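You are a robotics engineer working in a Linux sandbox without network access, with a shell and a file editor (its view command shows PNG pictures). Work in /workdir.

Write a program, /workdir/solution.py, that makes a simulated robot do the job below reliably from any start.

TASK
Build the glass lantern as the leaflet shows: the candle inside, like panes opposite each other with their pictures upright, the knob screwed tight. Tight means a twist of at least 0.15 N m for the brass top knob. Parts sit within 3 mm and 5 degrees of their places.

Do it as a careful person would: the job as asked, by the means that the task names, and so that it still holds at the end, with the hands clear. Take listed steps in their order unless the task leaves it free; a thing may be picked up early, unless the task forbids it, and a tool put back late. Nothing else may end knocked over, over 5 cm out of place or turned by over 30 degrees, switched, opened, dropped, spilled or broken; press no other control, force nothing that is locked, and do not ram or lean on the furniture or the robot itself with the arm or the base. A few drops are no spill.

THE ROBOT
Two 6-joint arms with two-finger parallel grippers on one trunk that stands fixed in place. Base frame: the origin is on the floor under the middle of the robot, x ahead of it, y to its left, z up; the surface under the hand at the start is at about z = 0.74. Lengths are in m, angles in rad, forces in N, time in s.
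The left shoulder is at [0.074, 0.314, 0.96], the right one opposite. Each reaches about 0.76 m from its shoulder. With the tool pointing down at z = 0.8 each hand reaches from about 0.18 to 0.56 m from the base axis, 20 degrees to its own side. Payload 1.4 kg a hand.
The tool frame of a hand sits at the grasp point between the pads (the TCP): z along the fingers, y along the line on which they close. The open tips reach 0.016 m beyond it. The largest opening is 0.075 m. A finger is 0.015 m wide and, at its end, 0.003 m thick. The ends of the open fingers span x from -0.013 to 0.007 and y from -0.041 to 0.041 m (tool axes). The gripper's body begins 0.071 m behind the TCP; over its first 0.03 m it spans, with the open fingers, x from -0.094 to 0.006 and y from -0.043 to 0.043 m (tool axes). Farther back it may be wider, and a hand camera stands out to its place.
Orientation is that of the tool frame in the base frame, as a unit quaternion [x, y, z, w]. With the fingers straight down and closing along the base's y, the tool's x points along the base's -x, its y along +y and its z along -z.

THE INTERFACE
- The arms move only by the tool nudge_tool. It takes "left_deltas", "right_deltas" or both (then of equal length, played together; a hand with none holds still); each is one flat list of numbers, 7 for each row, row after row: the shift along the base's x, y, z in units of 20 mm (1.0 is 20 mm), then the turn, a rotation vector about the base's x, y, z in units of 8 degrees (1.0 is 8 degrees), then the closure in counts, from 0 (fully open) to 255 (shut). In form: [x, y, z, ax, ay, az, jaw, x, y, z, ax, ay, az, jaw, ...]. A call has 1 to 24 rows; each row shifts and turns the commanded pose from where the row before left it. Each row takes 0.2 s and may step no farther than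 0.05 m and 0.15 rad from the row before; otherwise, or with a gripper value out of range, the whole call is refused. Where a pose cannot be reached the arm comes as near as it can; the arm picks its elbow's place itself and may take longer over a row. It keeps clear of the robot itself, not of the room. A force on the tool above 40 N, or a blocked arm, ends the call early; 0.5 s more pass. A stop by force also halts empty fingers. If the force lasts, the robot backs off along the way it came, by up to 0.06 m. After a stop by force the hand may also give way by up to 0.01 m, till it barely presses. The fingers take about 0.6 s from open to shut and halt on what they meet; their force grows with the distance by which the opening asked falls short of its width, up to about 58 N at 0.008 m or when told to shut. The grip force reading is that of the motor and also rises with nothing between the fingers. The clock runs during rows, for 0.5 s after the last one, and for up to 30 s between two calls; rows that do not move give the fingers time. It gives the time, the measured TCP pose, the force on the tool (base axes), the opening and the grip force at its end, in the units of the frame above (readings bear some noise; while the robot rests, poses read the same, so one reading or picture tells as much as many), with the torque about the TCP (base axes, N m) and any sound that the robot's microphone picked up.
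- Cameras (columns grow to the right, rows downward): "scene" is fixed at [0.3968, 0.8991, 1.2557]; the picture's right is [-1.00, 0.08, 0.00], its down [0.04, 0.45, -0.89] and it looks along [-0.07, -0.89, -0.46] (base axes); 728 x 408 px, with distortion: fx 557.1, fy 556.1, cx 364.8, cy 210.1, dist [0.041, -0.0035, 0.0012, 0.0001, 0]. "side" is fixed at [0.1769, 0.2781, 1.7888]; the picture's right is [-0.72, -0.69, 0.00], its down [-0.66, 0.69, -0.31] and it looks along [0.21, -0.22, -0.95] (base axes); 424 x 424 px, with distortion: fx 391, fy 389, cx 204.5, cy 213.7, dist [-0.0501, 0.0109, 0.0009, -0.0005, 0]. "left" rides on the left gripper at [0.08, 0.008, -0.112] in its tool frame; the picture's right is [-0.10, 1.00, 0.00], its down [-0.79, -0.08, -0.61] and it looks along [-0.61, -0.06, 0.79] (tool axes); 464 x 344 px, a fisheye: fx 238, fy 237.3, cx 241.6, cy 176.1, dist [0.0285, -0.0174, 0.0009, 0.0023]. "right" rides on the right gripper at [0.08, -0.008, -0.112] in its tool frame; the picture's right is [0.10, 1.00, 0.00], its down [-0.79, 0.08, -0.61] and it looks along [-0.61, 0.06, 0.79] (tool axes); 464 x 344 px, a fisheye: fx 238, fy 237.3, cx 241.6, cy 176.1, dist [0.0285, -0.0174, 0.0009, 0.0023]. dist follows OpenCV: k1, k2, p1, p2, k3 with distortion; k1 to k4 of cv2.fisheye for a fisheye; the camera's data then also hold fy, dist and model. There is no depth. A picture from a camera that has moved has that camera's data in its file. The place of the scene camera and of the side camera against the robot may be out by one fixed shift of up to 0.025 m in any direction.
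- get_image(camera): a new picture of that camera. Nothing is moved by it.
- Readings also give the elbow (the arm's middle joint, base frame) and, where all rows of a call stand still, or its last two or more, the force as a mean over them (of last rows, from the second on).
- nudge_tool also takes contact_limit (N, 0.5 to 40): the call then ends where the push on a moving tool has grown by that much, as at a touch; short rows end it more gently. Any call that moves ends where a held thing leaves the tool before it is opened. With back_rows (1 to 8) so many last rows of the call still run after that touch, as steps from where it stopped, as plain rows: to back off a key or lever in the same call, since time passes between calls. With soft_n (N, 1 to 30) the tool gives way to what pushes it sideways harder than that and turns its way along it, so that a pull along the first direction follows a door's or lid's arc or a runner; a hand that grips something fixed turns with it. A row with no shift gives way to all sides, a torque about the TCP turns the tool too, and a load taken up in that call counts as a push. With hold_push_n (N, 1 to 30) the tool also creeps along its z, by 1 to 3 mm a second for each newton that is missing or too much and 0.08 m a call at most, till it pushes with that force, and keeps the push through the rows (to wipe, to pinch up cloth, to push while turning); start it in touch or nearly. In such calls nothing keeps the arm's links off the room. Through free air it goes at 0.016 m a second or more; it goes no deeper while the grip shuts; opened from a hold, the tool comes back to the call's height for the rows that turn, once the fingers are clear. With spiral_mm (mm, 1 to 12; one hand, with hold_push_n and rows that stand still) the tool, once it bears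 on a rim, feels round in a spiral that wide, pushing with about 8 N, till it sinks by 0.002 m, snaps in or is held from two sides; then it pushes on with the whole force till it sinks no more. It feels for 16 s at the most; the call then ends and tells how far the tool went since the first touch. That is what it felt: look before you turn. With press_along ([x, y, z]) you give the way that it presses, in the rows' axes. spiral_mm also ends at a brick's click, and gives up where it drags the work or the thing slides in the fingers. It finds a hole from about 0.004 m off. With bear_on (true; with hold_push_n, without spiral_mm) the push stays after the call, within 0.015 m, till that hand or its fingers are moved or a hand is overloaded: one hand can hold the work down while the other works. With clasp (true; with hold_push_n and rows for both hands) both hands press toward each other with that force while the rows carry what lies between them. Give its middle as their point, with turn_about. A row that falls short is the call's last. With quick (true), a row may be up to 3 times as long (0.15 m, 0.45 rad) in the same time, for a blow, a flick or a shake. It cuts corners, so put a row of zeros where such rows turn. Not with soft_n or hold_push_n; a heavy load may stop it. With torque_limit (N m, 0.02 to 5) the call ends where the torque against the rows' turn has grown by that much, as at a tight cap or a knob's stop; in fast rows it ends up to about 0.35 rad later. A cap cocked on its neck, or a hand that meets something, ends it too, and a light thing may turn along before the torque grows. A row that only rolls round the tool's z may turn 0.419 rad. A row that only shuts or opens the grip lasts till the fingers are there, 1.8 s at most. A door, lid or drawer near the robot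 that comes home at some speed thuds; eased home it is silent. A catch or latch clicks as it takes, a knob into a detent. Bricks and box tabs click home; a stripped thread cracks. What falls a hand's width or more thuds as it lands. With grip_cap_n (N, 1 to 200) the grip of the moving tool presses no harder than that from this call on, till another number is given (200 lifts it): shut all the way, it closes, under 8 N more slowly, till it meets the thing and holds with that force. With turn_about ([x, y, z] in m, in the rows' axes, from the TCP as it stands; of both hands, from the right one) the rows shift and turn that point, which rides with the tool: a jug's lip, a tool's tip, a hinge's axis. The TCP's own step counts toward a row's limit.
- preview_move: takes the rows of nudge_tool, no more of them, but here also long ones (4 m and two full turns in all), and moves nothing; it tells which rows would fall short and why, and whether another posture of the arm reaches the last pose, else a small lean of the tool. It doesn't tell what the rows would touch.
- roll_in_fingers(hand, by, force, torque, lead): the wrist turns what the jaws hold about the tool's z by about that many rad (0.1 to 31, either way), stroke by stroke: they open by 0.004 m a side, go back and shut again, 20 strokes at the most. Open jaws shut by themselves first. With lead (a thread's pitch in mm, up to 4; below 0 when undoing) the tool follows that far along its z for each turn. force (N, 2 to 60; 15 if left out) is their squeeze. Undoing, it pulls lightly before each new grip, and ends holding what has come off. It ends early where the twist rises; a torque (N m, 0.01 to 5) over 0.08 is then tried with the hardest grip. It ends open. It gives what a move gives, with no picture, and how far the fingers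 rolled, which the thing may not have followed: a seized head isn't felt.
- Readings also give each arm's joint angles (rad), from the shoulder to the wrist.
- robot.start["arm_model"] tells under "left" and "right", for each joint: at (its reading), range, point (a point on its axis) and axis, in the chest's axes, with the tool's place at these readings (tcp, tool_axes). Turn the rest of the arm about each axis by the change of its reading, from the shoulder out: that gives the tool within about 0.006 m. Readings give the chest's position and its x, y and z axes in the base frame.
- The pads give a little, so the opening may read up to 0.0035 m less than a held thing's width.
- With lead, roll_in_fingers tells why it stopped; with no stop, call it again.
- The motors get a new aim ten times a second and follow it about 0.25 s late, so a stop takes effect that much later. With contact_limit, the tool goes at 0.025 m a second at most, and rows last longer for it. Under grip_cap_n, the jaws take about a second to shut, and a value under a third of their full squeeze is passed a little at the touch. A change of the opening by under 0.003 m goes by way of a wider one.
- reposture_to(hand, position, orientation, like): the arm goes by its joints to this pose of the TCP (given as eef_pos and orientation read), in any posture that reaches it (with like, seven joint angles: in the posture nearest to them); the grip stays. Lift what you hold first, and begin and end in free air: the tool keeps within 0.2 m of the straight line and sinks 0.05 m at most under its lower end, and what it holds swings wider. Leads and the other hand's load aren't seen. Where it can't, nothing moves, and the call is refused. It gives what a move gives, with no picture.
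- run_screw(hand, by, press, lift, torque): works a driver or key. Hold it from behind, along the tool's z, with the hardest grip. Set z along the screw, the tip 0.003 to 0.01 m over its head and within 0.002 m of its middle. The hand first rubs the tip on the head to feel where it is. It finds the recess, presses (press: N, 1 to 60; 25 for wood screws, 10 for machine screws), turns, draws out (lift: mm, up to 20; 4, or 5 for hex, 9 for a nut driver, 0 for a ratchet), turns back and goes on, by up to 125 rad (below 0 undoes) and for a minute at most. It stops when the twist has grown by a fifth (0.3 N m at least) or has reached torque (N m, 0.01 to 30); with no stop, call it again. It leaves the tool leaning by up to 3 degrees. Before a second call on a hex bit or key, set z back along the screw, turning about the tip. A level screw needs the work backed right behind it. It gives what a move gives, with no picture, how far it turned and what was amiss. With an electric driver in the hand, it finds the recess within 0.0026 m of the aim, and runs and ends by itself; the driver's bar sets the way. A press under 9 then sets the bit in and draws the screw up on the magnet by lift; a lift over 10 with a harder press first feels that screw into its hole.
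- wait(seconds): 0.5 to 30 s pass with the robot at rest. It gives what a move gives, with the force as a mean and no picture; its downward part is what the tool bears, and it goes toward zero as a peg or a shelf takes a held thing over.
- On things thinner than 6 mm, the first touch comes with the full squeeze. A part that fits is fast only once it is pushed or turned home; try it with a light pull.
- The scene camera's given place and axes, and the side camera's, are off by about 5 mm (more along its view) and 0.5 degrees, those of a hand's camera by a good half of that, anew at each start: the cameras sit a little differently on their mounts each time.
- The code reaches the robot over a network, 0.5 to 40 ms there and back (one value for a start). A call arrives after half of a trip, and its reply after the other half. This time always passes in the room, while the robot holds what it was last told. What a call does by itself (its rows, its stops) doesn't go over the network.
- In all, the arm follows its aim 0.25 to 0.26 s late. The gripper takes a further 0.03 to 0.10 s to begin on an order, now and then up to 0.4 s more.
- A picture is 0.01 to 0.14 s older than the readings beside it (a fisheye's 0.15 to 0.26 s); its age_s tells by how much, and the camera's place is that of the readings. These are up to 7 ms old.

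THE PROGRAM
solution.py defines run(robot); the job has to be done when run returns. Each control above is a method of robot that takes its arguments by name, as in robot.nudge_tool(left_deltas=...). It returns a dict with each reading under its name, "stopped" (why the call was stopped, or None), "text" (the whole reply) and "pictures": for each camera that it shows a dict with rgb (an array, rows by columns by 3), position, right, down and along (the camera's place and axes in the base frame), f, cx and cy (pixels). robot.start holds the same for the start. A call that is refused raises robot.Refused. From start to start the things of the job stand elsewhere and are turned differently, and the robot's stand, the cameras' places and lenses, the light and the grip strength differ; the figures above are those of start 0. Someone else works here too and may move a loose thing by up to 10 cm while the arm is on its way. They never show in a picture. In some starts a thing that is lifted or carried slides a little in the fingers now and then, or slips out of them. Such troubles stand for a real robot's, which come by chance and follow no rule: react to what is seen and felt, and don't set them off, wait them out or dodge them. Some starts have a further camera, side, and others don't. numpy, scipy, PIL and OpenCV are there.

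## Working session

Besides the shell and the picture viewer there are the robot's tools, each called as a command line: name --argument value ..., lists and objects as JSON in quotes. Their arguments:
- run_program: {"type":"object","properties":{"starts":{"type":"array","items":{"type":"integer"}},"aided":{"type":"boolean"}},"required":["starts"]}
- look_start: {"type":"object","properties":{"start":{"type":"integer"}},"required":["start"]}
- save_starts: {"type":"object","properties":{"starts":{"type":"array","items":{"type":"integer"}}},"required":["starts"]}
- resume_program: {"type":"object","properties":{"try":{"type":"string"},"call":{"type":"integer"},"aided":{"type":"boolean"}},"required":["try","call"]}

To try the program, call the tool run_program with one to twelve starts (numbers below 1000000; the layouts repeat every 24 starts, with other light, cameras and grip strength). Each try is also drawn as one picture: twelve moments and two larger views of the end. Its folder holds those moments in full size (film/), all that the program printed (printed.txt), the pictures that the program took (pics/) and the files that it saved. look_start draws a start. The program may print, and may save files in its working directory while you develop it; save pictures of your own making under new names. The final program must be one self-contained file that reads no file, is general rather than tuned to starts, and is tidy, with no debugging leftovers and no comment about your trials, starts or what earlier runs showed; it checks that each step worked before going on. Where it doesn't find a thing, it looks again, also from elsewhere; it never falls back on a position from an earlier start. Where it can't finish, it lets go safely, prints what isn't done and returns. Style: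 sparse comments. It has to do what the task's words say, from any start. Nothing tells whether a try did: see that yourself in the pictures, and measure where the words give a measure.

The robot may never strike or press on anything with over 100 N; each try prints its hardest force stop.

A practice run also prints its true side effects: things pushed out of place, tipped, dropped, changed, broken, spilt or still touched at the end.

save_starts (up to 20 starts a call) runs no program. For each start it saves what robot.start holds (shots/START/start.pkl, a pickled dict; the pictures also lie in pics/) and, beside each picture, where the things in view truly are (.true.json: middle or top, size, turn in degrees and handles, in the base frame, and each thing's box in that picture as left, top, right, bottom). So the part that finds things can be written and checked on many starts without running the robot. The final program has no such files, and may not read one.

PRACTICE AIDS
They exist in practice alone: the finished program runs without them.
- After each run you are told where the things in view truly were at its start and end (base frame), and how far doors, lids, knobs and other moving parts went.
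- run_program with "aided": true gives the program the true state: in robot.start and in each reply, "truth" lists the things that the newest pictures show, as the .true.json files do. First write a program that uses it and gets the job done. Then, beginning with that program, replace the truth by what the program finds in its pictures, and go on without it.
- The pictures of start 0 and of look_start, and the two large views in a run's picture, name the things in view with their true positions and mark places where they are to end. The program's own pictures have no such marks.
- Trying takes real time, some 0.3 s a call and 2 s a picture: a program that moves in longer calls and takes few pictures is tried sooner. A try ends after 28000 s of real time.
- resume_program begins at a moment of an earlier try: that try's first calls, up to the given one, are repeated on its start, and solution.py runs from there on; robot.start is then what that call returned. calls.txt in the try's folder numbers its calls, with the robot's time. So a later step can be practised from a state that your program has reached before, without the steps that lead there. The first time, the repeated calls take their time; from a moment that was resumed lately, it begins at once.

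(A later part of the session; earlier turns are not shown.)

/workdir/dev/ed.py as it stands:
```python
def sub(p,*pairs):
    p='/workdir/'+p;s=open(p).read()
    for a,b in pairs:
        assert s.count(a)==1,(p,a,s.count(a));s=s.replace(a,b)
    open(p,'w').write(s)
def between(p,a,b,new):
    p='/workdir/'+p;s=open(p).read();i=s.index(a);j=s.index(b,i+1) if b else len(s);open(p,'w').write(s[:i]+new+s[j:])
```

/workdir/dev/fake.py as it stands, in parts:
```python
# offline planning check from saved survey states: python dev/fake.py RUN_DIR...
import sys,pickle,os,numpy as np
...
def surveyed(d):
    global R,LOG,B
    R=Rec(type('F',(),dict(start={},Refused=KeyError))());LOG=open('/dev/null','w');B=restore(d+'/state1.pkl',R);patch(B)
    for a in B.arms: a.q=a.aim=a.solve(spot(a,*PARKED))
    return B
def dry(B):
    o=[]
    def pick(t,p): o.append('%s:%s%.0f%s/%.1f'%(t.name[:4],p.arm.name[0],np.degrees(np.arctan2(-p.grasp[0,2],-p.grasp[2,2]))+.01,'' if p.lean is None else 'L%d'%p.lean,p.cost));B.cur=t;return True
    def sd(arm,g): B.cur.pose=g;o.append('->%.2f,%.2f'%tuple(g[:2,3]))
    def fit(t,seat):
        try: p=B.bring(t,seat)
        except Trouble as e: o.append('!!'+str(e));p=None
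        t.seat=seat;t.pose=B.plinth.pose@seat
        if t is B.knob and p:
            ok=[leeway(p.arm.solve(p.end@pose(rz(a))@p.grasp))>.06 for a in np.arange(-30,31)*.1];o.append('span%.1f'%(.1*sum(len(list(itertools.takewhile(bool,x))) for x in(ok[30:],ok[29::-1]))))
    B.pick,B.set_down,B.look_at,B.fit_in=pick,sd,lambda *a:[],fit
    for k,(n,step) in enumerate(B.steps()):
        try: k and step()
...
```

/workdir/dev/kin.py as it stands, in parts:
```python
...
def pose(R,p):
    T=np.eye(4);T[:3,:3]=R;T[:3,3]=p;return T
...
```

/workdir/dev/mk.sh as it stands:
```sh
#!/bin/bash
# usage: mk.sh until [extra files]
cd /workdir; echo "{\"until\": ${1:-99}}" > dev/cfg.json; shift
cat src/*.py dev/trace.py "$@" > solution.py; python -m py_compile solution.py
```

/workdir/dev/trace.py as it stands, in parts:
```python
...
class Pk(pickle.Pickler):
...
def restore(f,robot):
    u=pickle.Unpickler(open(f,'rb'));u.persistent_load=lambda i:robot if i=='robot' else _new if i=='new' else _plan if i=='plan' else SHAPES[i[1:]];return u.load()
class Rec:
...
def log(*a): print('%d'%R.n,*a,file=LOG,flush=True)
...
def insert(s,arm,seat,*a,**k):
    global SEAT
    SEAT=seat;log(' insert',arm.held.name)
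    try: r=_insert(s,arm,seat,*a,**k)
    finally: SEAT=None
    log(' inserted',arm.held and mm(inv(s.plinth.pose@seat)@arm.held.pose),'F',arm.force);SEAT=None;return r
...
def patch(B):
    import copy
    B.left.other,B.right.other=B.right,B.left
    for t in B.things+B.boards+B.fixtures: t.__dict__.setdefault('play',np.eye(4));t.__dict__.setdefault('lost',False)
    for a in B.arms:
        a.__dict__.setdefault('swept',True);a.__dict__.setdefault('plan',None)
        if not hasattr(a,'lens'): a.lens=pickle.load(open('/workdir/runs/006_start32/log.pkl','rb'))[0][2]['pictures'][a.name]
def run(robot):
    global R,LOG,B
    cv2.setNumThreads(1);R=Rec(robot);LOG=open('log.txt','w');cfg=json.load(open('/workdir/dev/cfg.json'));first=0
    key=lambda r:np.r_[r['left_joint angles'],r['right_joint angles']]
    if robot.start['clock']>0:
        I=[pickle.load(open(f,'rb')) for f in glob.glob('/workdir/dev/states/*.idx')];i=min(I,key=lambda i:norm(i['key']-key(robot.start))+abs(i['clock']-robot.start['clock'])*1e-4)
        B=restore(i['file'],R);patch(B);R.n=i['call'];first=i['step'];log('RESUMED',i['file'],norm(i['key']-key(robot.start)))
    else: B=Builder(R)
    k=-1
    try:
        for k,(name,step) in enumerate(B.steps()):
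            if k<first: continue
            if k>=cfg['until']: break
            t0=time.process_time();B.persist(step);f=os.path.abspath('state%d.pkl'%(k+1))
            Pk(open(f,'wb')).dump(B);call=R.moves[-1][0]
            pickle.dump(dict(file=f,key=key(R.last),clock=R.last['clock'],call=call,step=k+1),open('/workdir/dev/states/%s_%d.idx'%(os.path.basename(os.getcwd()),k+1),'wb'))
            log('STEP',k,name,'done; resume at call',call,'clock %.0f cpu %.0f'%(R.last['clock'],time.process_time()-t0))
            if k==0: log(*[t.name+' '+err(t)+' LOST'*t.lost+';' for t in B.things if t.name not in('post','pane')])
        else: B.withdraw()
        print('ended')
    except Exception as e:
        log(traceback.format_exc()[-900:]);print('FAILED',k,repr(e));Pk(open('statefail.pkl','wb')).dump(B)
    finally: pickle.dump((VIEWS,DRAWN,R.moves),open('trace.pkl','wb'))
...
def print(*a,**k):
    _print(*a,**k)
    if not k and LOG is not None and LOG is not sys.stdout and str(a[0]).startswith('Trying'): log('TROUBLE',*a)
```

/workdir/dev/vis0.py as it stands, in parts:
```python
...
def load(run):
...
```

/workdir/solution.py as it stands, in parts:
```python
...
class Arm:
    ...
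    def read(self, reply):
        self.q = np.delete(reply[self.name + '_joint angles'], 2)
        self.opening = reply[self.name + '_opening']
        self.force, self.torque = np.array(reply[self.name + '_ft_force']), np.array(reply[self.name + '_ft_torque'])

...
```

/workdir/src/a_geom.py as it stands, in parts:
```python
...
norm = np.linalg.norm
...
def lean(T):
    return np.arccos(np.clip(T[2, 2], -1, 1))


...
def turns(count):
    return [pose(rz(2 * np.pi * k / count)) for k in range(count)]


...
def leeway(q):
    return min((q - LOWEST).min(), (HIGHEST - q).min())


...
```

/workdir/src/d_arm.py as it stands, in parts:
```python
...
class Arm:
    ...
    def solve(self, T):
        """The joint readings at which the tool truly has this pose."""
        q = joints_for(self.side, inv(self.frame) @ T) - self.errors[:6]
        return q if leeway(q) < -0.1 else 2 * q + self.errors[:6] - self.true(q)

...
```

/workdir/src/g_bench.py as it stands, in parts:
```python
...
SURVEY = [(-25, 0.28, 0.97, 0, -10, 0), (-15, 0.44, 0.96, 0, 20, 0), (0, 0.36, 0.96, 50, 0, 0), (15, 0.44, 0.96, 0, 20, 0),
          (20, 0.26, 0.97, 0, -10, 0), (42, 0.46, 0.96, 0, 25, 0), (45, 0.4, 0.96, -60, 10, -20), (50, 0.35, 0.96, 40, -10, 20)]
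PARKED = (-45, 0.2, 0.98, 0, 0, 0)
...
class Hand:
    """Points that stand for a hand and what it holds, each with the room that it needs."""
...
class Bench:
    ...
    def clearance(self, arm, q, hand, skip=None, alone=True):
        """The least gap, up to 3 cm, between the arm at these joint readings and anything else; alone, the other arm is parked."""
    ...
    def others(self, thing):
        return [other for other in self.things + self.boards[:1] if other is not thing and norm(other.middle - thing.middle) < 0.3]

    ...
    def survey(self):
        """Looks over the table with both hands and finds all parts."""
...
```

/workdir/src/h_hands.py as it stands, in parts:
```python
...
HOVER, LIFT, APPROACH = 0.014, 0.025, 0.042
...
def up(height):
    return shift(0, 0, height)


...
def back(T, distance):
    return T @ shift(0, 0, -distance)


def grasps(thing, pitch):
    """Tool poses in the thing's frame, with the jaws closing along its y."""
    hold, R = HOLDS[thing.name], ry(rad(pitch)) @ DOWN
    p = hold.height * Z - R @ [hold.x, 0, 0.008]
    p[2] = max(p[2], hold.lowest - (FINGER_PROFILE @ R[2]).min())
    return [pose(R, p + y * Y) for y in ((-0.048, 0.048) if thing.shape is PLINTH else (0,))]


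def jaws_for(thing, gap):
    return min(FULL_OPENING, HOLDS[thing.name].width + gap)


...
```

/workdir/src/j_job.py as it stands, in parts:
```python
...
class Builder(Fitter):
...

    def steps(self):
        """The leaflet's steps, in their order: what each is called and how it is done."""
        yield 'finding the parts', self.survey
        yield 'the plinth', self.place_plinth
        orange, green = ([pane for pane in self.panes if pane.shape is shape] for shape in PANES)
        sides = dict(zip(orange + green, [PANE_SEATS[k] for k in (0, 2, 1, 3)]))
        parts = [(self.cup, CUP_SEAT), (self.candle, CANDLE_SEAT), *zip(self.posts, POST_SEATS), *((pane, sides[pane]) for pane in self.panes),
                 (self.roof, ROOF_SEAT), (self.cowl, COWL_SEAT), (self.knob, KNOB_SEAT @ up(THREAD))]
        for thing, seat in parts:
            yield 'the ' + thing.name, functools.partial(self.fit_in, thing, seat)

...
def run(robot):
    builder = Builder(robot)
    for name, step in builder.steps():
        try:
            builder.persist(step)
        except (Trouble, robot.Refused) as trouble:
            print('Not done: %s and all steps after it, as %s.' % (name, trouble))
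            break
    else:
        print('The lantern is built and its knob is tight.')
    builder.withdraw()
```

run_program --starts '[36,37,38,39,40,41,42,43,44,45,46,47]' --aided true

```text
start 36: the program ran to its end; ended at 0 s after 0 calls; force stops 0; side effects: none; picture: runs/020_start36/film.png
truly, at the start (base frame, m): lantern plinth middle [0.443, -0.008, 0.753], turned -136.0 degrees; grooved post middle [0.302, 0.187, 0.818], turned -90.0 degrees; grooved post middle [0.366, 0.187, 0.818], turned -90.0 degrees; grooved post middle [0.43, 0.188, 0.818], turned -90.0 degrees; grooved post middle [0.494, 0.188, 0.818], turned -90.0 degrees; sand dollar pane middle [0.368, 0.307, 0.805], turned -90.0 degrees; starfish pane middle [0.304, 0.307, 0.805], turned -90.0 degrees; starfish pane middle [0.432, 0.308, 0.805], turned -90.0 degrees; sand dollar pane middle [0.496, 0.308, 0.805], turned -90.0 degrees; brass candle cup middle [0.286, -0.436, 0.764], turned -66.0 degrees; stub candle middle [0.419, -0.497, 0.758], turned 81.0 degrees; lantern roof middle [0.433, -0.232, 0.781], turned 161.0 degrees; copper cowl middle [0.268, -0.339, 0.76], turned -100.0 degrees; brass top knob middle [0.475, -0.404, 0.766], turned 143.0 degrees; roof board middle [0.396, -0.324, 0.746], turned -88.0 degrees; pane board middle [0.397, 0.267, 0.749], turned -90.0 degrees
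truly, at the end (base frame, m): lantern plinth middle [0.443, -0.008, 0.753], turned -136.0 degrees; grooved post middle [0.302, 0.187, 0.818], turned -90.0 degrees; grooved post middle [0.366, 0.187, 0.818], turned -90.0 degrees; grooved post middle [0.43, 0.188, 0.818], turned -90.0 degrees; grooved post middle [0.494, 0.188, 0.818], turned -90.0 degrees; sand dollar pane middle [0.368, 0.307, 0.805], turned -90.0 degrees; starfish pane middle [0.304, 0.307, 0.805], turned -90.0 degrees; starfish pane middle [0.432, 0.308, 0.805], turned -90.0 degrees; sand dollar pane middle [0.496, 0.308, 0.805], turned -90.0 degrees; brass candle cup middle [0.286, -0.436, 0.764], turned -66.0 degrees; stub candle middle [0.419, -0.497, 0.758], turned 81.0 degrees; lantern roof middle [0.433, -0.232, 0.781], turned 161.0 degrees; copper cowl middle [0.268, -0.339, 0.76], turned -100.0 degrees; brass top knob middle [0.475, -0.404, 0.766], turned 143.0 degrees; roof board middle [0.396, -0.324, 0.746], turned -88.0 degrees; pane board middle [0.397, 0.267, 0.749], turned -90.0 degrees
FAILED 0 TypeError('Builder.steps() takes 1 positional argument but 5 were given')

start 37: the program ran to its end; ended at 0 s after 0 calls; force stops 0; side effects: none; picture: runs/020_start37/film.png
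truly, at the start (base frame, m): lantern plinth middle [0.511, -0.003, 0.753], turned 32.0 degrees; grooved post middle [0.402, 0.19, 0.818], turned -90.0 degrees; grooved post middle [0.466, 0.19, 0.818], turned -90.0 degrees; grooved post middle [0.53, 0.19, 0.818], turned -90.0 degrees; grooved post middle [0.594, 0.19, 0.818], turned -90.0 degrees; sand dollar pane middle [0.469, 0.31, 0.805], turned -90.0 degrees; starfish pane middle [0.405, 0.31, 0.805], turned -90.0 degrees; starfish pane middle [0.533, 0.31, 0.805], turned -90.0 degrees; sand dollar pane middle [0.597, 0.31, 0.805], turned -90.0 degrees; brass candle cup middle [0.347, -0.11, 0.752], turned 173.0 degrees; stub candle middle [0.509, -0.286, 0.77], turned 28.0 degrees; lantern roof middle [0.626, -0.425, 0.781], turned 16.0 degrees; copper cowl middle [0.536, -0.169, 0.748], turned 167.0 degrees; brass top knob middle [0.354, -0.184, 0.754], turned 155.0 degrees; pane board middle [0.498, 0.27, 0.749], turned -90.0 degrees; roof board middle [0.498, -0.33, 0.746], turned -90.0 degrees
truly, at the end (base frame, m): lantern plinth middle [0.511, -0.003, 0.753], turned 32.0 degrees; grooved post middle [0.402, 0.19, 0.818], turned -90.0 degrees; grooved post middle [0.466, 0.19, 0.818], turned -90.0 degrees; grooved post middle [0.53, 0.19, 0.818], turned -90.0 degrees; grooved post middle [0.594, 0.19, 0.818], turned -90.0 degrees; sand dollar pane middle [0.469, 0.31, 0.805], turned -90.0 degrees; starfish pane middle [0.405, 0.31, 0.805], turned -90.0 degrees; starfish pane middle [0.533, 0.31, 0.805], turned -90.0 degrees; sand dollar pane middle [0.597, 0.31, 0.805], turned -90.0 degrees; brass candle cup middle [0.347, -0.11, 0.752], turned 173.0 degrees; stub candle middle [0.509, -0.286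, 0.77], turned 28.0 degrees; lantern roof middle [0.626, -0.425, 0.781], turned 16.0 degrees; copper cowl middle [0.536, -0.169, 0.748], turned 167.0 degrees; brass top knob middle [0.354, -0.184, 0.754], turned 155.0 degrees; pane board middle [0.498, 0.27, 0.749], turned -90.0 degrees; roof board middle [0.498, -0.33, 0.746], turned -90.0 degrees
FAILED 0 TypeError('Builder.steps() takes 1 positional argument but 5 were given')

start 38: the program ran to its end; ended at 0 s after 0 calls; force stops 0; side effects: none; picture: runs/020_start38/film.png
truly, at the start (base frame, m): lantern plinth middle [0.409, 0.011, 0.753], turned 71.0 degrees; grooved post middle [0.352, 0.29, 0.818], turned -90.0 degrees; grooved post middle [0.416, 0.29, 0.818], turned -90.0 degrees; grooved post middle [0.48, 0.29, 0.818], turned -90.0 degrees; grooved post middle [0.544, 0.29, 0.818], turned -90.0 degrees; sand dollar pane middle [0.419, 0.41, 0.805], turned -90.0 degrees; starfish pane middle [0.355, 0.41, 0.805], turned -90.0 degrees; starfish pane middle [0.483, 0.41, 0.805], turned -90.0 degrees; sand dollar pane middle [0.547, 0.41, 0.805], turned -90.0 degrees; brass candle cup middle [0.512, -0.373, 0.758], turned -178.0 degrees; stub candle middle [0.543, -0.053, 0.758], turned -34.0 degrees; lantern roof middle [0.567, -0.173, 0.781], turned 180.0 degrees; copper cowl middle [0.353, -0.16, 0.76], turned 85.0 degrees; brass top knob middle [0.429, -0.289, 0.766], turned -64.0 degrees; pane board middle [0.448, 0.37, 0.749], turned -90.0 degrees; roof board middle [0.448, -0.23, 0.746], turned -90.0 degrees
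truly, at the end (base frame, m): lantern plinth middle [0.409, 0.011, 0.753], turned 71.0 degrees; grooved post middle [0.352, 0.29, 0.818], turned -90.0 degrees; grooved post middle [0.416, 0.29, 0.818], turned -90.0 degrees; grooved post middle [0.48, 0.29, 0.818], turned -90.0 degrees; grooved post middle [0.544, 0.29, 0.818], turned -90.0 degrees; sand dollar pane middle [0.419, 0.41, 0.805], turned -90.0 degrees; starfish pane middle [0.355, 0.41, 0.805], turned -90.0 degrees; starfish pane middle [0.483, 0.41, 0.805], turned -90.0 degrees; sand dollar pane middle [0.547, 0.41, 0.805], turned -90.0 degrees; brass candle cup middle [0.512, -0.373, 0.758], turned -178.0 degrees; stub candle middle [0.543, -0.053, 0.758], turned -34.0 degrees; lantern roof middle [0.567, -0.173, 0.781], turned 180.0 degrees; copper cowl middle [0.353, -0.16, 0.76], turned 85.0 degrees; brass top knob middle [0.429, -0.289, 0.766], turned -64.0 degrees; pane board middle [0.448, 0.37, 0.749], turned -90.0 degrees; roof board middle [0.448, -0.23, 0.746], turned -90.0 degrees
FAILED 0 TypeError('Builder.steps() takes 1 positional argument but 5 were given')

start 39: the program ran to its end; ended at 0 s after 0 calls; force stops 0; side effects: none; picture: runs/020_start39/film.png
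truly, at the start (base frame, m): lantern plinth middle [0.477, 0.137, 0.753], turned 29.0 degrees; grooved post middle [0.3, 0.34, 0.818], turned -89.0 degrees; grooved post middle [0.363, 0.341, 0.818], turned -89.0 degrees; grooved post middle [0.427, 0.343, 0.818], turned -89.0 degrees; grooved post middle [0.491, 0.344, 0.818], turned -89.0 degrees; sand dollar pane middle [0.364, 0.462, 0.805], turned -89.0 degrees; starfish pane middle [0.3, 0.46, 0.805], turned -89.0 degrees; starfish pane middle [0.428, 0.463, 0.805], turned -89.0 degrees; sand dollar pane middle [0.492, 0.464, 0.805], turned -89.0 degrees; brass candle cup middle [0.468, -0.133, 0.764], turned -179.0 degrees; stub candle middle [0.297, 0.133, 0.758], turned -164.0 degrees; lantern roof middle [0.307, -0.292, 0.781], turned -133.0 degrees; copper cowl middle [0.457, -0.335, 0.748], turned 76.0 degrees; brass top knob middle [0.578, -0.164, 0.754], turned 68.0 degrees; roof board middle [0.398, -0.18, 0.746], turned -90.0 degrees; pane board middle [0.394, 0.422, 0.749], turned -89.0 degrees
truly, at the end (base frame, m): lantern plinth middle [0.477, 0.137, 0.753], turned 29.0 degrees; grooved post middle [0.3, 0.34, 0.818], turned -89.0 degrees; grooved post middle [0.363, 0.341, 0.818], turned -89.0 degrees; grooved post middle [0.427, 0.343, 0.818], turned -89.0 degrees; grooved post middle [0.491, 0.344, 0.818], turned -89.0 degrees; sand dollar pane middle [0.364, 0.462, 0.805], turned -89.0 degrees; starfish pane middle [0.3, 0.46, 0.805], turned -89.0 degrees; starfish pane middle [0.428, 0.463, 0.805], turned -89.0 degrees; sand dollar pane middle [0.492, 0.464, 0.805], turned -89.0 degrees; brass candle cup middle [0.468, -0.133, 0.764], turned -179.0 degrees; stub candle middle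 [0.297, 0.133, 0.758], turned -164.0 degrees; lantern roof middle [0.307, -0.292, 0.781], turned -133.0 degrees; copper cowl middle [0.457, -0.335, 0.748], turned 76.0 degrees; brass top knob middle [0.578, -0.164, 0.754], turned 68.0 degrees; roof board middle [0.398, -0.18, 0.746], turned -90.0 degrees; pane board middle [0.394, 0.422, 0.749], turned -89.0 degrees
FAILED 0 TypeError('Builder.steps() takes 1 positional argument but 5 were given')

start 40: the program ran to its end; ended at 0 s after 0 calls; force stops 0; side effects: none; picture: runs/020_start40/film.png
truly, at the start (base frame, m): lantern plinth middle [0.432, -0.046, 0.753], turned -65.0 degrees; grooved post middle [0.306, 0.124, 0.818], turned -85.0 degrees; grooved post middle [0.369, 0.13, 0.818], turned -85.0 degrees; grooved post middle [0.433, 0.135, 0.818], turned -85.0 degrees; grooved post middle [0.497, 0.14, 0.818], turned -85.0 degrees; sand dollar pane middle [0.362, 0.249, 0.805], turned -85.0 degrees; starfish pane middle [0.299, 0.244, 0.805], turned -85.0 degrees; starfish pane middle [0.426, 0.255, 0.805], turned -85.0 degrees; sand dollar pane middle [0.49, 0.26, 0.805], turned -85.0 degrees; brass candle cup middle [0.312, -0.538, 0.752], turned -3.0 degrees; stub candle middle [0.24, -0.429, 0.758], turned -26.0 degrees; lantern roof middle [0.424, -0.293, 0.781], turned 117.0 degrees; copper cowl middle [0.555, -0.467, 0.755], turned 83.0 degrees; brass top knob middle [0.299, -0.243, 0.754], turned 111.0 degrees; roof board middle [0.398, -0.38, 0.746], turned -90.0 degrees; pane board middle [0.394, 0.212, 0.749], turned -85.0 degrees
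truly, at the end (base frame, m): lantern plinth middle [0.432, -0.046, 0.753], turned -65.0 degrees; grooved post middle [0.306, 0.124, 0.818], turned -85.0 degrees; grooved post middle [0.369, 0.13, 0.818], turned -85.0 degrees; grooved post middle [0.433, 0.135, 0.818], turned -85.0 degrees; grooved post middle [0.497, 0.14, 0.818], turned -85.0 degrees; sand dollar pane middle [0.362, 0.249, 0.805], turned -85.0 degrees; starfish pane middle [0.299, 0.244, 0.805], turned -85.0 degrees; starfish pane middle [0.426, 0.255, 0.805], turned -85.0 degrees; sand dollar pane middle [0.49, 0.26, 0.805], turned -85.0 degrees; brass candle cup middle [0.312, -0.538, 0.752], turned -3.0 degrees; stub candle middle [0.24, -0.429, 0.758], turned -26.0 degrees; lantern roof middle [0.424, -0.293, 0.781], turned 117.0 degrees; copper cowl middle [0.555, -0.467, 0.755], turned 83.0 degrees; brass top knob middle [0.299, -0.243, 0.754], turned 111.0 degrees; roof board middle [0.398, -0.38, 0.746], turned -90.0 degrees; pane board middle [0.394, 0.212, 0.749], turned -85.0 degrees
FAILED 0 TypeError('Builder.steps() takes 1 positional argument but 5 were given')

start 41: the program ran to its end; ended at 0 s after 0 calls; force stops 0; side effects: none; picture: runs/020_start41/film.png
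truly, at the start (base frame, m): lantern plinth middle [0.536, 0.053, 0.753], turned 57.0 degrees; grooved post middle [0.352, 0.29, 0.818], turned -90.0 degrees; grooved post middle [0.416, 0.29, 0.818], turned -90.0 degrees; grooved post middle [0.48, 0.29, 0.818], turned -90.0 degrees; grooved post middle [0.544, 0.29, 0.818], turned -90.0 degrees; sand dollar pane middle [0.419, 0.41, 0.805], turned -90.0 degrees; starfish pane middle [0.355, 0.41, 0.805], turned -90.0 degrees; starfish pane middle [0.483, 0.41, 0.805], turned -90.0 degrees; sand dollar pane middle [0.547, 0.41, 0.805], turned -90.0 degrees; brass candle cup middle [0.328, -0.22, 0.764], turned 42.0 degrees; stub candle middle [0.531, -0.369, 0.764], turned -155.0 degrees; lantern roof middle [0.494, -0.215, 0.781], turned 76.0 degrees; copper cowl middle [0.287, -0.044, 0.748], turned 103.0 degrees; brass top knob middle [0.36, -0.049, 0.754], turned -105.0 degrees; roof board middle [0.435, -0.232, 0.746], turned -89.0 degrees; pane board middle [0.448, 0.37, 0.749], turned -90.0 degrees
truly, at the end (base frame, m): lantern plinth middle [0.536, 0.053, 0.753], turned 57.0 degrees; grooved post middle [0.352, 0.29, 0.818], turned -90.0 degrees; grooved post middle [0.416, 0.29, 0.818], turned -90.0 degrees; grooved post middle [0.48, 0.29, 0.818], turned -90.0 degrees; grooved post middle [0.544, 0.29, 0.818], turned -90.0 degrees; sand dollar pane middle [0.419, 0.41, 0.805], turned -90.0 degrees; starfish pane middle [0.355, 0.41, 0.805], turned -90.0 degrees; starfish pane middle [0.483, 0.41, 0.805], turned -90.0 degrees; sand dollar pane middle [0.547, 0.41, 0.805], turned -90.0 degrees; brass candle cup middle [0.328, -0.22, 0.764], turned 42.0 degrees; stub candle middle [0.531, -0.369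, 0.764], turned -155.0 degrees; lantern roof middle [0.494, -0.215, 0.781], turned 76.0 degrees; copper cowl middle [0.287, -0.044, 0.748], turned 103.0 degrees; brass top knob middle [0.36, -0.049, 0.754], turned -105.0 degrees; roof board middle [0.435, -0.232, 0.746], turned -89.0 degrees; pane board middle [0.448, 0.37, 0.749], turned -90.0 degrees
FAILED 0 TypeError('Builder.steps() takes 1 positional argument but 5 were given')

start 42: the program ran to its end; ended at 0 s after 0 calls; force stops 0; side effects: none; picture: runs/020_start42/film.png
truly, at the start (base frame, m): lantern plinth middle [0.399, 0.142, 0.753], turned 56.0 degrees; grooved post middle [0.347, 0.322, 0.818], turned -93.0 degrees; grooved post middle [0.411, 0.319, 0.818], turned -93.0 degrees; grooved post middle [0.475, 0.316, 0.818], turned -93.0 degrees; grooved post middle [0.539, 0.313, 0.818], turned -93.0 degrees; sand dollar pane middle [0.42, 0.439, 0.805], turned -93.0 degrees; starfish pane middle [0.356, 0.442, 0.805], turned -93.0 degrees; starfish pane middle [0.484, 0.436, 0.805], turned -93.0 degrees; sand dollar pane middle [0.548, 0.432, 0.805], turned -93.0 degrees; brass candle cup middle [0.351, -0.262, 0.764], turned 105.0 degrees; stub candle middle [0.276, -0.194, 0.758], turned -1.0 degrees; lantern roof middle [0.51, -0.149, 0.781], turned 93.0 degrees; copper cowl middle [0.476, -0.319, 0.76], turned 150.0 degrees; brass top knob middle [0.606, -0.328, 0.754], turned 171.0 degrees; roof board middle [0.448, -0.23, 0.746], turned -90.0 degrees; pane board middle [0.447, 0.397, 0.749], turned -93.0 degrees
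truly, at the end (base frame, m): lantern plinth middle [0.399, 0.142, 0.753], turned 56.0 degrees; grooved post middle [0.347, 0.322, 0.818], turned -93.0 degrees; grooved post middle [0.411, 0.319, 0.818], turned -93.0 degrees; grooved post middle [0.475, 0.316, 0.818], turned -93.0 degrees; grooved post middle [0.539, 0.313, 0.818], turned -93.0 degrees; sand dollar pane middle [0.42, 0.439, 0.805], turned -93.0 degrees; starfish pane middle [0.356, 0.442, 0.805], turned -93.0 degrees; starfish pane middle [0.484, 0.436, 0.805], turned -93.0 degrees; sand dollar pane middle [0.548, 0.432, 0.805], turned -93.0 degrees; brass candle cup middle [0.351, -0.262, 0.764], turned 105.0 degrees; stub candle middle [0.276, -0.194, 0.758], turned -1.0 degrees; lantern roof middle [0.51, -0.149, 0.781], turned 93.0 degrees; copper cowl middle [0.476, -0.319, 0.76], turned 150.0 degrees; brass top knob middle [0.606, -0.328, 0.754], turned 171.0 degrees; roof board middle [0.448, -0.23, 0.746], turned -90.0 degrees; pane board middle [0.447, 0.397, 0.749], turned -93.0 degrees
FAILED 0 TypeError('Builder.steps() takes 1 positional argument but 5 were given')

start 43: the program ran to its end; ended at 0 s after 0 calls; force stops 0; side effects: none; picture: runs/020_start43/film.png
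truly, at the start (base frame, m): lantern plinth middle [0.357, -0.099, 0.753], turned 110.0 degrees; grooved post middle [0.297, 0.133, 0.818], turned -90.0 degrees; grooved post middle [0.361, 0.134, 0.818], turned -90.0 degrees; grooved post middle [0.425, 0.135, 0.818], turned -90.0 degrees; grooved post middle [0.489, 0.135, 0.818], turned -90.0 degrees; sand dollar pane middle [0.363, 0.254, 0.805], turned -90.0 degrees; starfish pane middle [0.299, 0.253, 0.805], turned -90.0 degrees; starfish pane middle [0.427, 0.255, 0.805], turned -90.0 degrees; sand dollar pane middle [0.491, 0.255, 0.805], turned -90.0 degrees; brass candle cup middle [0.316, -0.369, 0.764], turned -42.0 degrees; stub candle middle [0.414, -0.546, 0.758], turned 162.0 degrees; lantern roof middle [0.448, -0.34, 0.781], turned -90.0 degrees; copper cowl middle [0.331, -0.46, 0.76], turned 24.0 degrees; brass top knob middle [0.285, -0.232, 0.754], turned 19.0 degrees; roof board middle [0.398, -0.38, 0.746], turned -90.0 degrees; pane board middle [0.392, 0.214, 0.749], turned -90.0 degrees
truly, at the end (base frame, m): lantern plinth middle [0.357, -0.099, 0.753], turned 110.0 degrees; grooved post middle [0.297, 0.133, 0.818], turned -90.0 degrees; grooved post middle [0.361, 0.134, 0.818], turned -90.0 degrees; grooved post middle [0.425, 0.135, 0.818], turned -90.0 degrees; grooved post middle [0.489, 0.135, 0.818], turned -90.0 degrees; sand dollar pane middle [0.363, 0.254, 0.805], turned -90.0 degrees; starfish pane middle [0.299, 0.253, 0.805], turned -90.0 degrees; starfish pane middle [0.427, 0.255, 0.805], turned -90.0 degrees; sand dollar pane middle [0.491, 0.255, 0.805], turned -90.0 degrees; brass candle cup middle [0.316, -0.369, 0.764], turned -42.0 degrees; stub candle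 middle [0.414, -0.546, 0.758], turned 162.0 degrees; lantern roof middle [0.448, -0.34, 0.781], turned -90.0 degrees; copper cowl middle [0.331, -0.46, 0.76], turned 24.0 degrees; brass top knob middle [0.285, -0.232, 0.754], turned 19.0 degrees; roof board middle [0.398, -0.38, 0.746], turned -90.0 degrees; pane board middle [0.392, 0.214, 0.749], turned -90.0 degrees
FAILED 0 TypeError('Builder.steps() takes 1 positional argument but 5 were given')

start 44: the program ran to its end; ended at 0 s after 0 calls; force stops 0; side effects: none; picture: runs/020_start44/film.png
truly, at the start (base frame, m): lantern plinth middle [0.317, 0.057, 0.753], turned -37.0 degrees; grooved post middle [0.303, 0.233, 0.818], turned -85.0 degrees; grooved post middle [0.367, 0.238, 0.818], turned -85.0 degrees; grooved post middle [0.431, 0.243, 0.818], turned -85.0 degrees; grooved post middle [0.495, 0.248, 0.818], turned -85.0 degrees; sand dollar pane middle [0.361, 0.358, 0.805], turned -85.0 degrees; starfish pane middle [0.297, 0.353, 0.805], turned -85.0 degrees; starfish pane middle [0.424, 0.363, 0.805], turned -85.0 degrees; sand dollar pane middle [0.488, 0.368, 0.805], turned -85.0 degrees; brass candle cup middle [0.302, -0.415, 0.759], turned 132.0 degrees; stub candle middle [0.464, -0.367, 0.77], turned 173.0 degrees; lantern roof middle [0.365, -0.2, 0.781], turned 167.0 degrees; copper cowl middle [0.387, -0.382, 0.76], turned 22.0 degrees; brass top knob middle [0.56, -0.261, 0.754], turned 60.0 degrees; pane board middle [0.393, 0.32, 0.749], turned -85.0 degrees; roof board middle [0.398, -0.28, 0.746], turned -90.0 degrees
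truly, at the end (base frame, m): lantern plinth middle [0.317, 0.057, 0.753], turned -37.0 degrees; grooved post middle [0.303, 0.233, 0.818], turned -85.0 degrees; grooved post middle [0.367, 0.238, 0.818], turned -85.0 degrees; grooved post middle [0.431, 0.243, 0.818], turned -85.0 degrees; grooved post middle [0.495, 0.248, 0.818], turned -85.0 degrees; sand dollar pane middle [0.361, 0.358, 0.805], turned -85.0 degrees; starfish pane middle [0.297, 0.353, 0.805], turned -85.0 degrees; starfish pane middle [0.424, 0.363, 0.805], turned -85.0 degrees; sand dollar pane middle [0.488, 0.368, 0.805], turned -85.0 degrees; brass candle cup middle [0.302, -0.415, 0.759], turned 132.0 degrees; stub candle middle [0.464, -0.367, 0.77], turned 173.0 degrees; lantern roof middle [0.365, -0.2, 0.781], turned 167.0 degrees; copper cowl middle [0.387, -0.382, 0.76], turned 22.0 degrees; brass top knob middle [0.56, -0.261, 0.754], turned 60.0 degrees; pane board middle [0.393, 0.32, 0.749], turned -85.0 degrees; roof board middle [0.398, -0.28, 0.746], turned -90.0 degrees
FAILED 0 TypeError('Builder.steps() takes 1 positional argument but 5 were given')

start 45: the program ran to its end; ended at 0 s after 0 calls; force stops 0; side effects: none; picture: runs/020_start45/film.png
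truly, at the start (base frame, m): lantern plinth middle [0.362, 0.021, 0.753], turned -79.0 degrees; grooved post middle [0.352, 0.19, 0.818], turned -90.0 degrees; grooved post middle [0.416, 0.19, 0.818], turned -90.0 degrees; grooved post middle [0.48, 0.19, 0.818], turned -90.0 degrees; grooved post middle [0.544, 0.19, 0.818], turned -90.0 degrees; sand dollar pane middle [0.419, 0.31, 0.805], turned -90.0 degrees; starfish pane middle [0.355, 0.31, 0.805], turned -90.0 degrees; starfish pane middle [0.483, 0.31, 0.805], turned -90.0 degrees; sand dollar pane middle [0.547, 0.31, 0.805], turned -90.0 degrees; brass candle cup middle [0.55, -0.054, 0.752], turned -15.0 degrees; stub candle middle [0.357, -0.378, 0.77], turned -173.0 degrees; lantern roof middle [0.5, -0.293, 0.781], turned -93.0 degrees; copper cowl middle [0.429, -0.477, 0.748], turned 14.0 degrees; brass top knob middle [0.33, -0.244, 0.766], turned -130.0 degrees; pane board middle [0.448, 0.27, 0.749], turned -90.0 degrees; roof board middle [0.448, -0.33, 0.746], turned -93.0 degrees
truly, at the end (base frame, m): lantern plinth middle [0.362, 0.021, 0.753], turned -79.0 degrees; grooved post middle [0.352, 0.19, 0.818], turned -90.0 degrees; grooved post middle [0.416, 0.19, 0.818], turned -90.0 degrees; grooved post middle [0.48, 0.19, 0.818], turned -90.0 degrees; grooved post middle [0.544, 0.19, 0.818], turned -90.0 degrees; sand dollar pane middle [0.419, 0.31, 0.805], turned -90.0 degrees; starfish pane middle [0.355, 0.31, 0.805], turned -90.0 degrees; starfish pane middle [0.483, 0.31, 0.805], turned -90.0 degrees; sand dollar pane middle [0.547, 0.31, 0.805], turned -90.0 degrees; brass candle cup middle [0.55, -0.054, 0.752], turned -15.0 degrees; stub candle middle [0.357, -0.378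, 0.77], turned -173.0 degrees; lantern roof middle [0.5, -0.293, 0.781], turned -93.0 degrees; copper cowl middle [0.429, -0.477, 0.748], turned 14.0 degrees; brass top knob middle [0.33, -0.244, 0.766], turned -130.0 degrees; pane board middle [0.448, 0.27, 0.749], turned -90.0 degrees; roof board middle [0.448, -0.33, 0.746], turned -93.0 degrees
FAILED 0 TypeError('Builder.steps() takes 1 positional argument but 5 were given')

start 46: the program ran to its end; ended at 0 s after 0 calls; force stops 0; side effects: none; picture: runs/020_start46/film.png
truly, at the start (base frame, m): lantern plinth middle [0.437, 0.171, 0.753], turned -1.0 degrees; grooved post middle [0.397, 0.351, 0.818], turned -89.0 degrees; grooved post middle [0.461, 0.353, 0.818], turned -89.0 degrees; grooved post middle [0.525, 0.354, 0.818], turned -89.0 degrees; grooved post middle [0.589, 0.356, 0.818], turned -89.0 degrees; sand dollar pane middle [0.462, 0.473, 0.805], turned -89.0 degrees; starfish pane middle [0.398, 0.471, 0.805], turned -89.0 degrees; starfish pane middle [0.525, 0.474, 0.805], turned -89.0 degrees; sand dollar pane middle [0.589, 0.476, 0.805], turned -89.0 degrees; brass candle cup middle [0.383, -0.063, 0.764], turned 86.0 degrees; stub candle middle [0.37, 0.01, 0.758], turned -35.0 degrees; lantern roof middle [0.591, -0.07, 0.781], turned -105.0 degrees; copper cowl middle [0.5, -0.298, 0.76], turned 116.0 degrees; brass top knob middle [0.581, -0.351, 0.754], turned -131.0 degrees; roof board middle [0.498, -0.18, 0.746], turned -90.0 degrees; pane board middle [0.491, 0.434, 0.749], turned -89.0 degrees
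truly, at the end (base frame, m): lantern plinth middle [0.437, 0.171, 0.753], turned -1.0 degrees; grooved post middle [0.397, 0.351, 0.818], turned -89.0 degrees; grooved post middle [0.461, 0.353, 0.818], turned -89.0 degrees; grooved post middle [0.525, 0.354, 0.818], turned -89.0 degrees; grooved post middle [0.589, 0.356, 0.818], turned -89.0 degrees; sand dollar pane middle [0.462, 0.473, 0.805], turned -89.0 degrees; starfish pane middle [0.398, 0.471, 0.805], turned -89.0 degrees; starfish pane middle [0.525, 0.474, 0.805], turned -89.0 degrees; sand dollar pane middle [0.589, 0.476, 0.805], turned -89.0 degrees; brass candle cup middle [0.383, -0.063, 0.764], turned 86.0 degrees; stub candle middle [0.37, 0.01, 0.758], turned -35.0 degrees; lantern roof middle [0.591, -0.07, 0.781], turned -105.0 degrees; copper cowl middle [0.5, -0.298, 0.76], turned 116.0 degrees; brass top knob middle [0.581, -0.351, 0.754], turned -131.0 degrees; roof board middle [0.498, -0.18, 0.746], turned -90.0 degrees; pane board middle [0.491, 0.434, 0.749], turned -89.0 degrees
FAILED 0 TypeError('Builder.steps() takes 1 positional argument but 5 were given')

start 47: the program ran to its end; ended at 0 s after 0 calls; force stops 0; side effects: none; picture: runs/020_start47/film.png
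truly, at the start (base frame, m): lantern plinth middle [0.35, 0.022, 0.753], turned -117.0 degrees; grooved post middle [0.352, 0.24, 0.818], turned -90.0 degrees; grooved post middle [0.416, 0.24, 0.818], turned -90.0 degrees; grooved post middle [0.48, 0.24, 0.818], turned -90.0 degrees; grooved post middle [0.544, 0.24, 0.818], turned -90.0 degrees; sand dollar pane middle [0.419, 0.36, 0.805], turned -90.0 degrees; starfish pane middle [0.355, 0.36, 0.805], turned -90.0 degrees; starfish pane middle [0.483, 0.36, 0.805], turned -90.0 degrees; sand dollar pane middle [0.547, 0.36, 0.805], turned -90.0 degrees; brass candle cup middle [0.563, -0.422, 0.759], turned -93.0 degrees; stub candle middle [0.613, -0.296, 0.758], turned -159.0 degrees; lantern roof middle [0.551, -0.126, 0.777], turned -172.0 degrees; copper cowl middle [0.472, -0.263, 0.76], turned 51.0 degrees; brass top knob middle [0.408, -0.227, 0.766], turned -102.0 degrees; pane board middle [0.448, 0.32, 0.749], turned -90.0 degrees; roof board middle [0.432, -0.274, 0.746], turned -94.0 degrees
truly, at the end (base frame, m): lantern plinth middle [0.35, 0.022, 0.753], turned -117.0 degrees; grooved post middle [0.352, 0.24, 0.818], turned -90.0 degrees; grooved post middle [0.416, 0.24, 0.818], turned -90.0 degrees; grooved post middle [0.48, 0.24, 0.818], turned -90.0 degrees; grooved post middle [0.544, 0.24, 0.818], turned -90.0 degrees; sand dollar pane middle [0.419, 0.36, 0.805], turned -90.0 degrees; starfish pane middle [0.355, 0.36, 0.805], turned -90.0 degrees; starfish pane middle [0.483, 0.36, 0.805], turned -90.0 degrees; sand dollar pane middle [0.547, 0.36, 0.805], turned -90.0 degrees; brass candle cup middle [0.563, -0.422, 0.759], turned -93.0 degrees; stub candle middle [0.613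, -0.296, 0.758], turned -159.0 degrees; lantern roof middle [0.551, -0.126, 0.777], turned -172.0 degrees; copper cowl middle [0.472, -0.263, 0.76], turned 51.0 degrees; brass top knob middle [0.408, -0.227, 0.766], turned -102.0 degrees; pane board middle [0.448, 0.32, 0.749], turned -90.0 degrees; roof board middle [0.432, -0.274, 0.746], turned -94.0 degrees
FAILED 0 TypeError('Builder.steps() takes 1 positional argument but 5 were given')
```

```bash
cd /workdir; for d in runs/020*; do echo $d; grep -h -E "TROUBLE|plinth err|Error|STEP" $d/log.txt | cut -c1-330; done
```

```text
runs/020_start36
TypeError: Builder.steps() takes 1 positional argument but 5 were given
runs/020_start37
TypeError: Builder.steps() takes 1 positional argument but 5 were given
runs/020_start38
TypeError: Builder.steps() takes 1 positional argument but 5 were given
runs/020_start39
TypeError: Builder.steps() takes 1 positional argument but 5 were given
runs/020_start40
TypeError: Builder.steps() takes 1 positional argument but 5 were given
runs/020_start41
TypeError: Builder.steps() takes 1 positional argument but 5 were given
runs/020_start42
TypeError: Builder.steps() takes 1 positional argument but 5 were given
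runs/020_start43
TypeError: Builder.steps() takes 1 positional argument but 5 were given
runs/020_start44
TypeError: Builder.steps() takes 1 positional argument but 5 were given
runs/020_start45
TypeError: Builder.steps() takes 1 positional argument but 5 were given
runs/020_start46
TypeError: Builder.steps() takes 1 positional argument but 5 were given
runs/020_start47
TypeError: Builder.steps() takes 1 positional argument but 5 were given
```

```bash
cd /workdir; sed -i 's/    def steps(self):/    def agenda(self):/; s/builder.steps()/builder.agenda()/' src/j_job.py; sed -i 's/B.steps()/B.agenda()/' dev/trace.py dev/fake.py; sed -i 's/(50, 0.35, 0.96, 40, -10, 20)\]/(50, 0.36, 0.96, 40, -10, 20)]/' src/g_bench.py
python - <<'E'
import sys;sys.path.insert(0,'/workdir/dev')
from ed import *
sub('dev/fake.py',("""    R=Rec(type('F',(),dict(start={},Refused=KeyError))());LOG=open('/dev/null','w');B=restore(d+'/state1.pkl',R);patch(B)
""","""    LOG=open('/dev/null','w')
    if d.isdigit():
        f=f'/workdir/dev/sv_{d}';os.makedirs(f,exist_ok=True)
        if not os.path.exists(f+'/state1.pkl'):
            L=pickle.load(open(f'/workdir/runs/006_start{d}/log.pkl','rb'));P=[];last=None
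            for n,k,r in L:
                if n=='get_image': P.append((last,r))
                else: last=r
            class F:
                start=L[0][2];Refused=Exception
                def get_image(s,camera): l,r=P.pop(0);B.left.read(l);B.right.read(l);return r
            R=Rec(F());B=Builder(R);B.travel=lambda *a:None;B.inspect=lambda t:True;B.survey();del B.travel,B.inspect;Pk(open(f+'/state1.pkl','wb')).dump(B)
        d=f
    R=Rec(type('F',(),dict(start={},Refused=KeyError))());B=restore(d+'/state1.pkl',R);patch(B)
"""))
E
dev/mk.sh 1; python -m pyflakes solution.py 2>&1 | head; (OMP_NUM_THREADS=1 python dev/fake.py 24 25 26 27 28 29 > /tmp/a.txt 2>&1 &  OMP_NUM_THREADS=1 python dev/fake.py 30 31 32 33 34 35 > /tmp/b.txt 2>&1; wait); cat /tmp/a.txt /tmp/b.txt | cut -c1-420
```

```text
python3.13: No module named pyflakes
24 cup:l0/0.5 ->0.29,-0.05 plin:l0/0.6 ->0.33,0.11 cup:l0/0.5 cand:r-10/0.7 post:l0/0.5 post:l0/0.5 post:l0/0.6 post:l-10/0.7 pane:l0L0/0.8 pane:l0L0/0.8 pane:l-10L0/1.2 pane:l-10L0/1.3 roof:r-20/0.9 cowl:r-20/0.9 knob:l0/0.9 span3.2 4s
25 plin:l0/0.5 ->0.37,0.06 cup:r0/0.6 cand:r0/0.7 post:l0/0.6 post:l0/0.6 post:l-10/0.7 post:l-30/1.0 pane:l-10L0/1.2 pane:l10L0/1.2 pane:l-10L0/1.4 !!there is no way to carry the pane roof:r-20/0.9 cowl:r20/1.1 knob:r0/0.5 ->0.33,-0.09 knob:r0/0.5 ->0.39,-0.09 knob:r0/0.5 ->0.33,-0.09 knob:r0/0.5 ->0.39,-0.09 !!there is no way to carry the knob 5s
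26 plin:l0/0.5 ->0.36,0.09 cup:l0/0.5 cand:r0/0.6 post:l0/0.5 post:l0/0.6 post:l0/0.7 post:l-20/0.9 pane:l0L0/0.9 pane:l0L0/0.9 pane:l-10L0/1.3 pane:l-10L5/1.8 roof:r-20/0.9 !!there is no spot for the cowl knob:r0/0.6 ->0.32,-0.05 knob:l0/0.8 span3.2 16s
27 plin:l0/0.5 ->0.33,0.09 cup:r0/0.5 cand:r50/2.2 post:l0/0.6 post:l0/0.6 post:l0/0.6 post:l-10/0.7 pane:l0L0/0.9 pane:l0L0/0.9 pane:l-10L0/1.3 pane:l-10L0/1.4 roof:r-10/0.8 cowl:l-10/0.7 knob:r50/1.4 ->0.28,-0.05 knob:l0/0.9 span3.3 4s
28 cup:l0/0.5 ->0.24,-0.01 plin:l0/0.5 ->0.28,0.15 cup:l0/0.5 cand:l0/0.6 post:l0/0.6 post:l0/0.5 post:l0/0.6 post:l-10/0.7 pane:l-10L0/1.3 pane:l-10L0/1.2 pane:l-10L0/1.2 pane:l-10L0/1.4 roof:l-20/1.0 cowl:r-20/0.9 knob:r0/0.6 ->0.22,-0.01 knob:l0/1.4 span3.3 6s
29 plin:l0/0.5 ->0.36,0.09 !!there is no spot for the cup cand:l40/1.3 post:l0/0.5 post:l0/0.5 post:l0/0.6 post:l-20/0.9 pane:l0L0/0.8 pane:l0L0/0.8 pane:l-10L0/1.3 pane:l-10L7/1.8 roof:r-20/0.9 cowl:r-20/0.9 knob:r0/0.5 ->0.33,-0.05 knob:l0/0.8 span3.2 6s
30 cup:l0/0.5 ->0.33,-0.05 plin:l0/0.6 ->0.37,0.11 cup:l0/0.5 cand:r0/0.6 post:l0/0.6 post:l0/0.6 post:l-10/0.7 post:l-20/1.0 pane:l-10L0/1.2 pane:l-10L0/1.3 pane:l-10L0/1.4 pane:l10L7/2.0 roof:r-20/0.9 cowl:r-30/1.2 !!there is no spot for the knob 10s
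31 plin:r-10/0.7 ->0.31,0.01 cup:r0/0.5 cand:r0/0.5 post:l0/0.6 post:l0/0.7 post:l-10/0.8 post:l-20/0.9 pane:l-10L0/1.3 !!there is no way to carry the pane !!there is no way to carry the pane pane:l-10L3/1.6 roof:r0/0.6 cowl:r0/0.6 knob:r50/1.9 ->0.28,-0.13 knob:r0/0.8 span3.2 3s
32 plin:l0/0.5 ->0.34,0.11 cup:l0/0.5 cand:l0/0.5 post:l0/0.5 post:l0/0.5 post:l0/0.5 post:l0/0.6 pane:l0L0/1.0 pane:l0L0/0.8 pane:l0L0/0.8 pane:l0L0/1.1 roof:l-10/0.9 cowl:r-20/0.9 knob:l0/0.8 span3.5 5s
33 plin:l0/0.5 ->0.30,0.12 cup:l0/0.5 !!there is no spot for the candle post:l0/0.5 post:l0/0.5 post:l0/0.5 post:l0/0.6 pane:l0L0/0.7 pane:l0L0/0.8 pane:l0L0/0.8 pane:l0L0/0.9 roof:r-20/0.9 cowl:r-30/1.0 knob:r0/0.7 ->0.23,-0.01 knob:l0/0.7 span4.3 14s
34 plin:l0/0.6 ->0.34,0.12 cup:r0/0.6 cand:l0/0.5 post:l0/0.6 post:l0/0.6 post:l0/0.6 post:l-10/0.7 pane:l-10L0/1.2 pane:l0L0/0.9 pane:l0L0/0.9 pane:l-10L0/1.4 roof:r-20/1.0 cowl:r-20/0.9 knob:r-20/0.8 ->0.28,-0.05 knob:l0/0.8 span3.2 4s
35 plin:l0/0.5 ->0.33,0.11 cup:r0/0.6 cand:r0/0.7 post:l0/0.5 post:l0/0.5 post:l0/0.6 post:l-10/0.7 pane:l0L0/0.8 pane:l0L0/0.8 pane:l-10L0/1.2 pane:l-10L0/1.3 roof:r-20/0.9 cowl:r-20/0.9 knob:r10/0.9 ->0.27,-0.05 knob:l0/0.8 span3.2 4s
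```

```bash
cd /workdir; cat > dev/x3.py <<'E'
import sys;sys.argv[0]='x'
exec(open('/workdir/dev/fake.py').read())
for d,n in(('26','cowl'),('29','cup'),('30','knob'),('25','knob')):
    B=surveyed(d);t=getattr(B,n);print(d,n,t.middle*1e3,np.degrees(lean(t.pose)),[(x.name,(x.middle*1e3).astype(int)) for x in B.others(t) if norm(x.middle-t.middle)<.16],'depth',np.array(B.depth)*1e3)
    for p in range(-60,61,10):
        g=grasps(t,p)[0];o=[]
        for S in turns(24):
            tool=t.pose@S@g;a=B.right;l=min(leeway(a.solve(x)) for x in(tool,up(LIFT)@tool,back(tool,APPROACH)))
            if l>.02: o.append((B.clearance(a,a.solve(tool),Hand(jaws_for(t,.016)),t)*1e3,min(B.clearance(a,a.solve(x),Hand(jaws_for(t,.016)),t) for x in(up(.01)@tool,back(tool,APPROACH)))*1e3,l))
        if o: print('  ',p,len(o),'%.1f %.1f %.2f'%max(o))
E
OMP_NUM_THREADS=1 python dev/x3.py
```

```text
26 cowl [ 546.9 -411.   745.6] 0.5110470625211679 [] depth [281.8 731.8]
   -60 11 -35.8 -25.8 0.49
   -50 12 -9.5 0.5 0.67
   -40 13 -0.9 9.1 0.73
   -30 13 -0.9 9.1 0.85
   -20 15 -0.9 9.1 0.78
   -10 16 -0.8 9.2 0.56
   0 11 -1.1 8.9 0.13
   10 7 -1.0 9.0 0.18
   20 6 -1.0 9.0 0.23
   30 6 -1.1 8.9 0.26
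   40 4 -1.4 8.6 0.10
   50 4 -1.4 8.6 0.09
   60 4 -1.4 8.6 0.05
29 cup [640.   45.6 751.8] 4.76328048007421 [('candle', array([575, -17, 760]))] depth [286.6 736.6]
   -60 5 -10.3 -12.0 0.45
30 knob [ 664.  -280.8  756.1] 88.1685658715364 [('cowl', array([ 585, -365,  753]))] depth [283.5 733.5]
   -40 1 -35.7 -27.7 0.08
   -30 2 -41.0 -34.5 0.12
   10 9 -55.4 -50.4 0.07
   20 12 -30.4 -25.4 0.19
   30 13 -23.6 -17.0 0.32
   40 13 -10.1 -7.9 0.74
   50 9 -1.2 5.0 0.74
   60 9 -4.2 5.8 0.68
25 knob [ 353.4 -270.1  755. ] 4.185016709236381 [('cup', array([ 394, -154,  751])), ('cowl', array([ 335, -392,  754]))] depth [288.2 738.2]
   -60 6 -18.2 -8.2 0.17
   -50 9 1.4 -23.0 0.05
   -40 12 3.6 -1.0 0.18
   -30 14 3.2 10.2 0.39
   -20 15 2.9 9.8 0.61
   -10 16 0.8 10.0 0.81
   0 16 0.1 8.8 0.65
   10 17 -0.5 7.1 0.41
   20 18 -0.1 5.8 0.15
   30 13 -2.6 4.2 0.14
   40 10 -1.1 8.9 0.20
   50 8 9.5 11.5 0.25
   60 6 9.2 4.6 0.18
```

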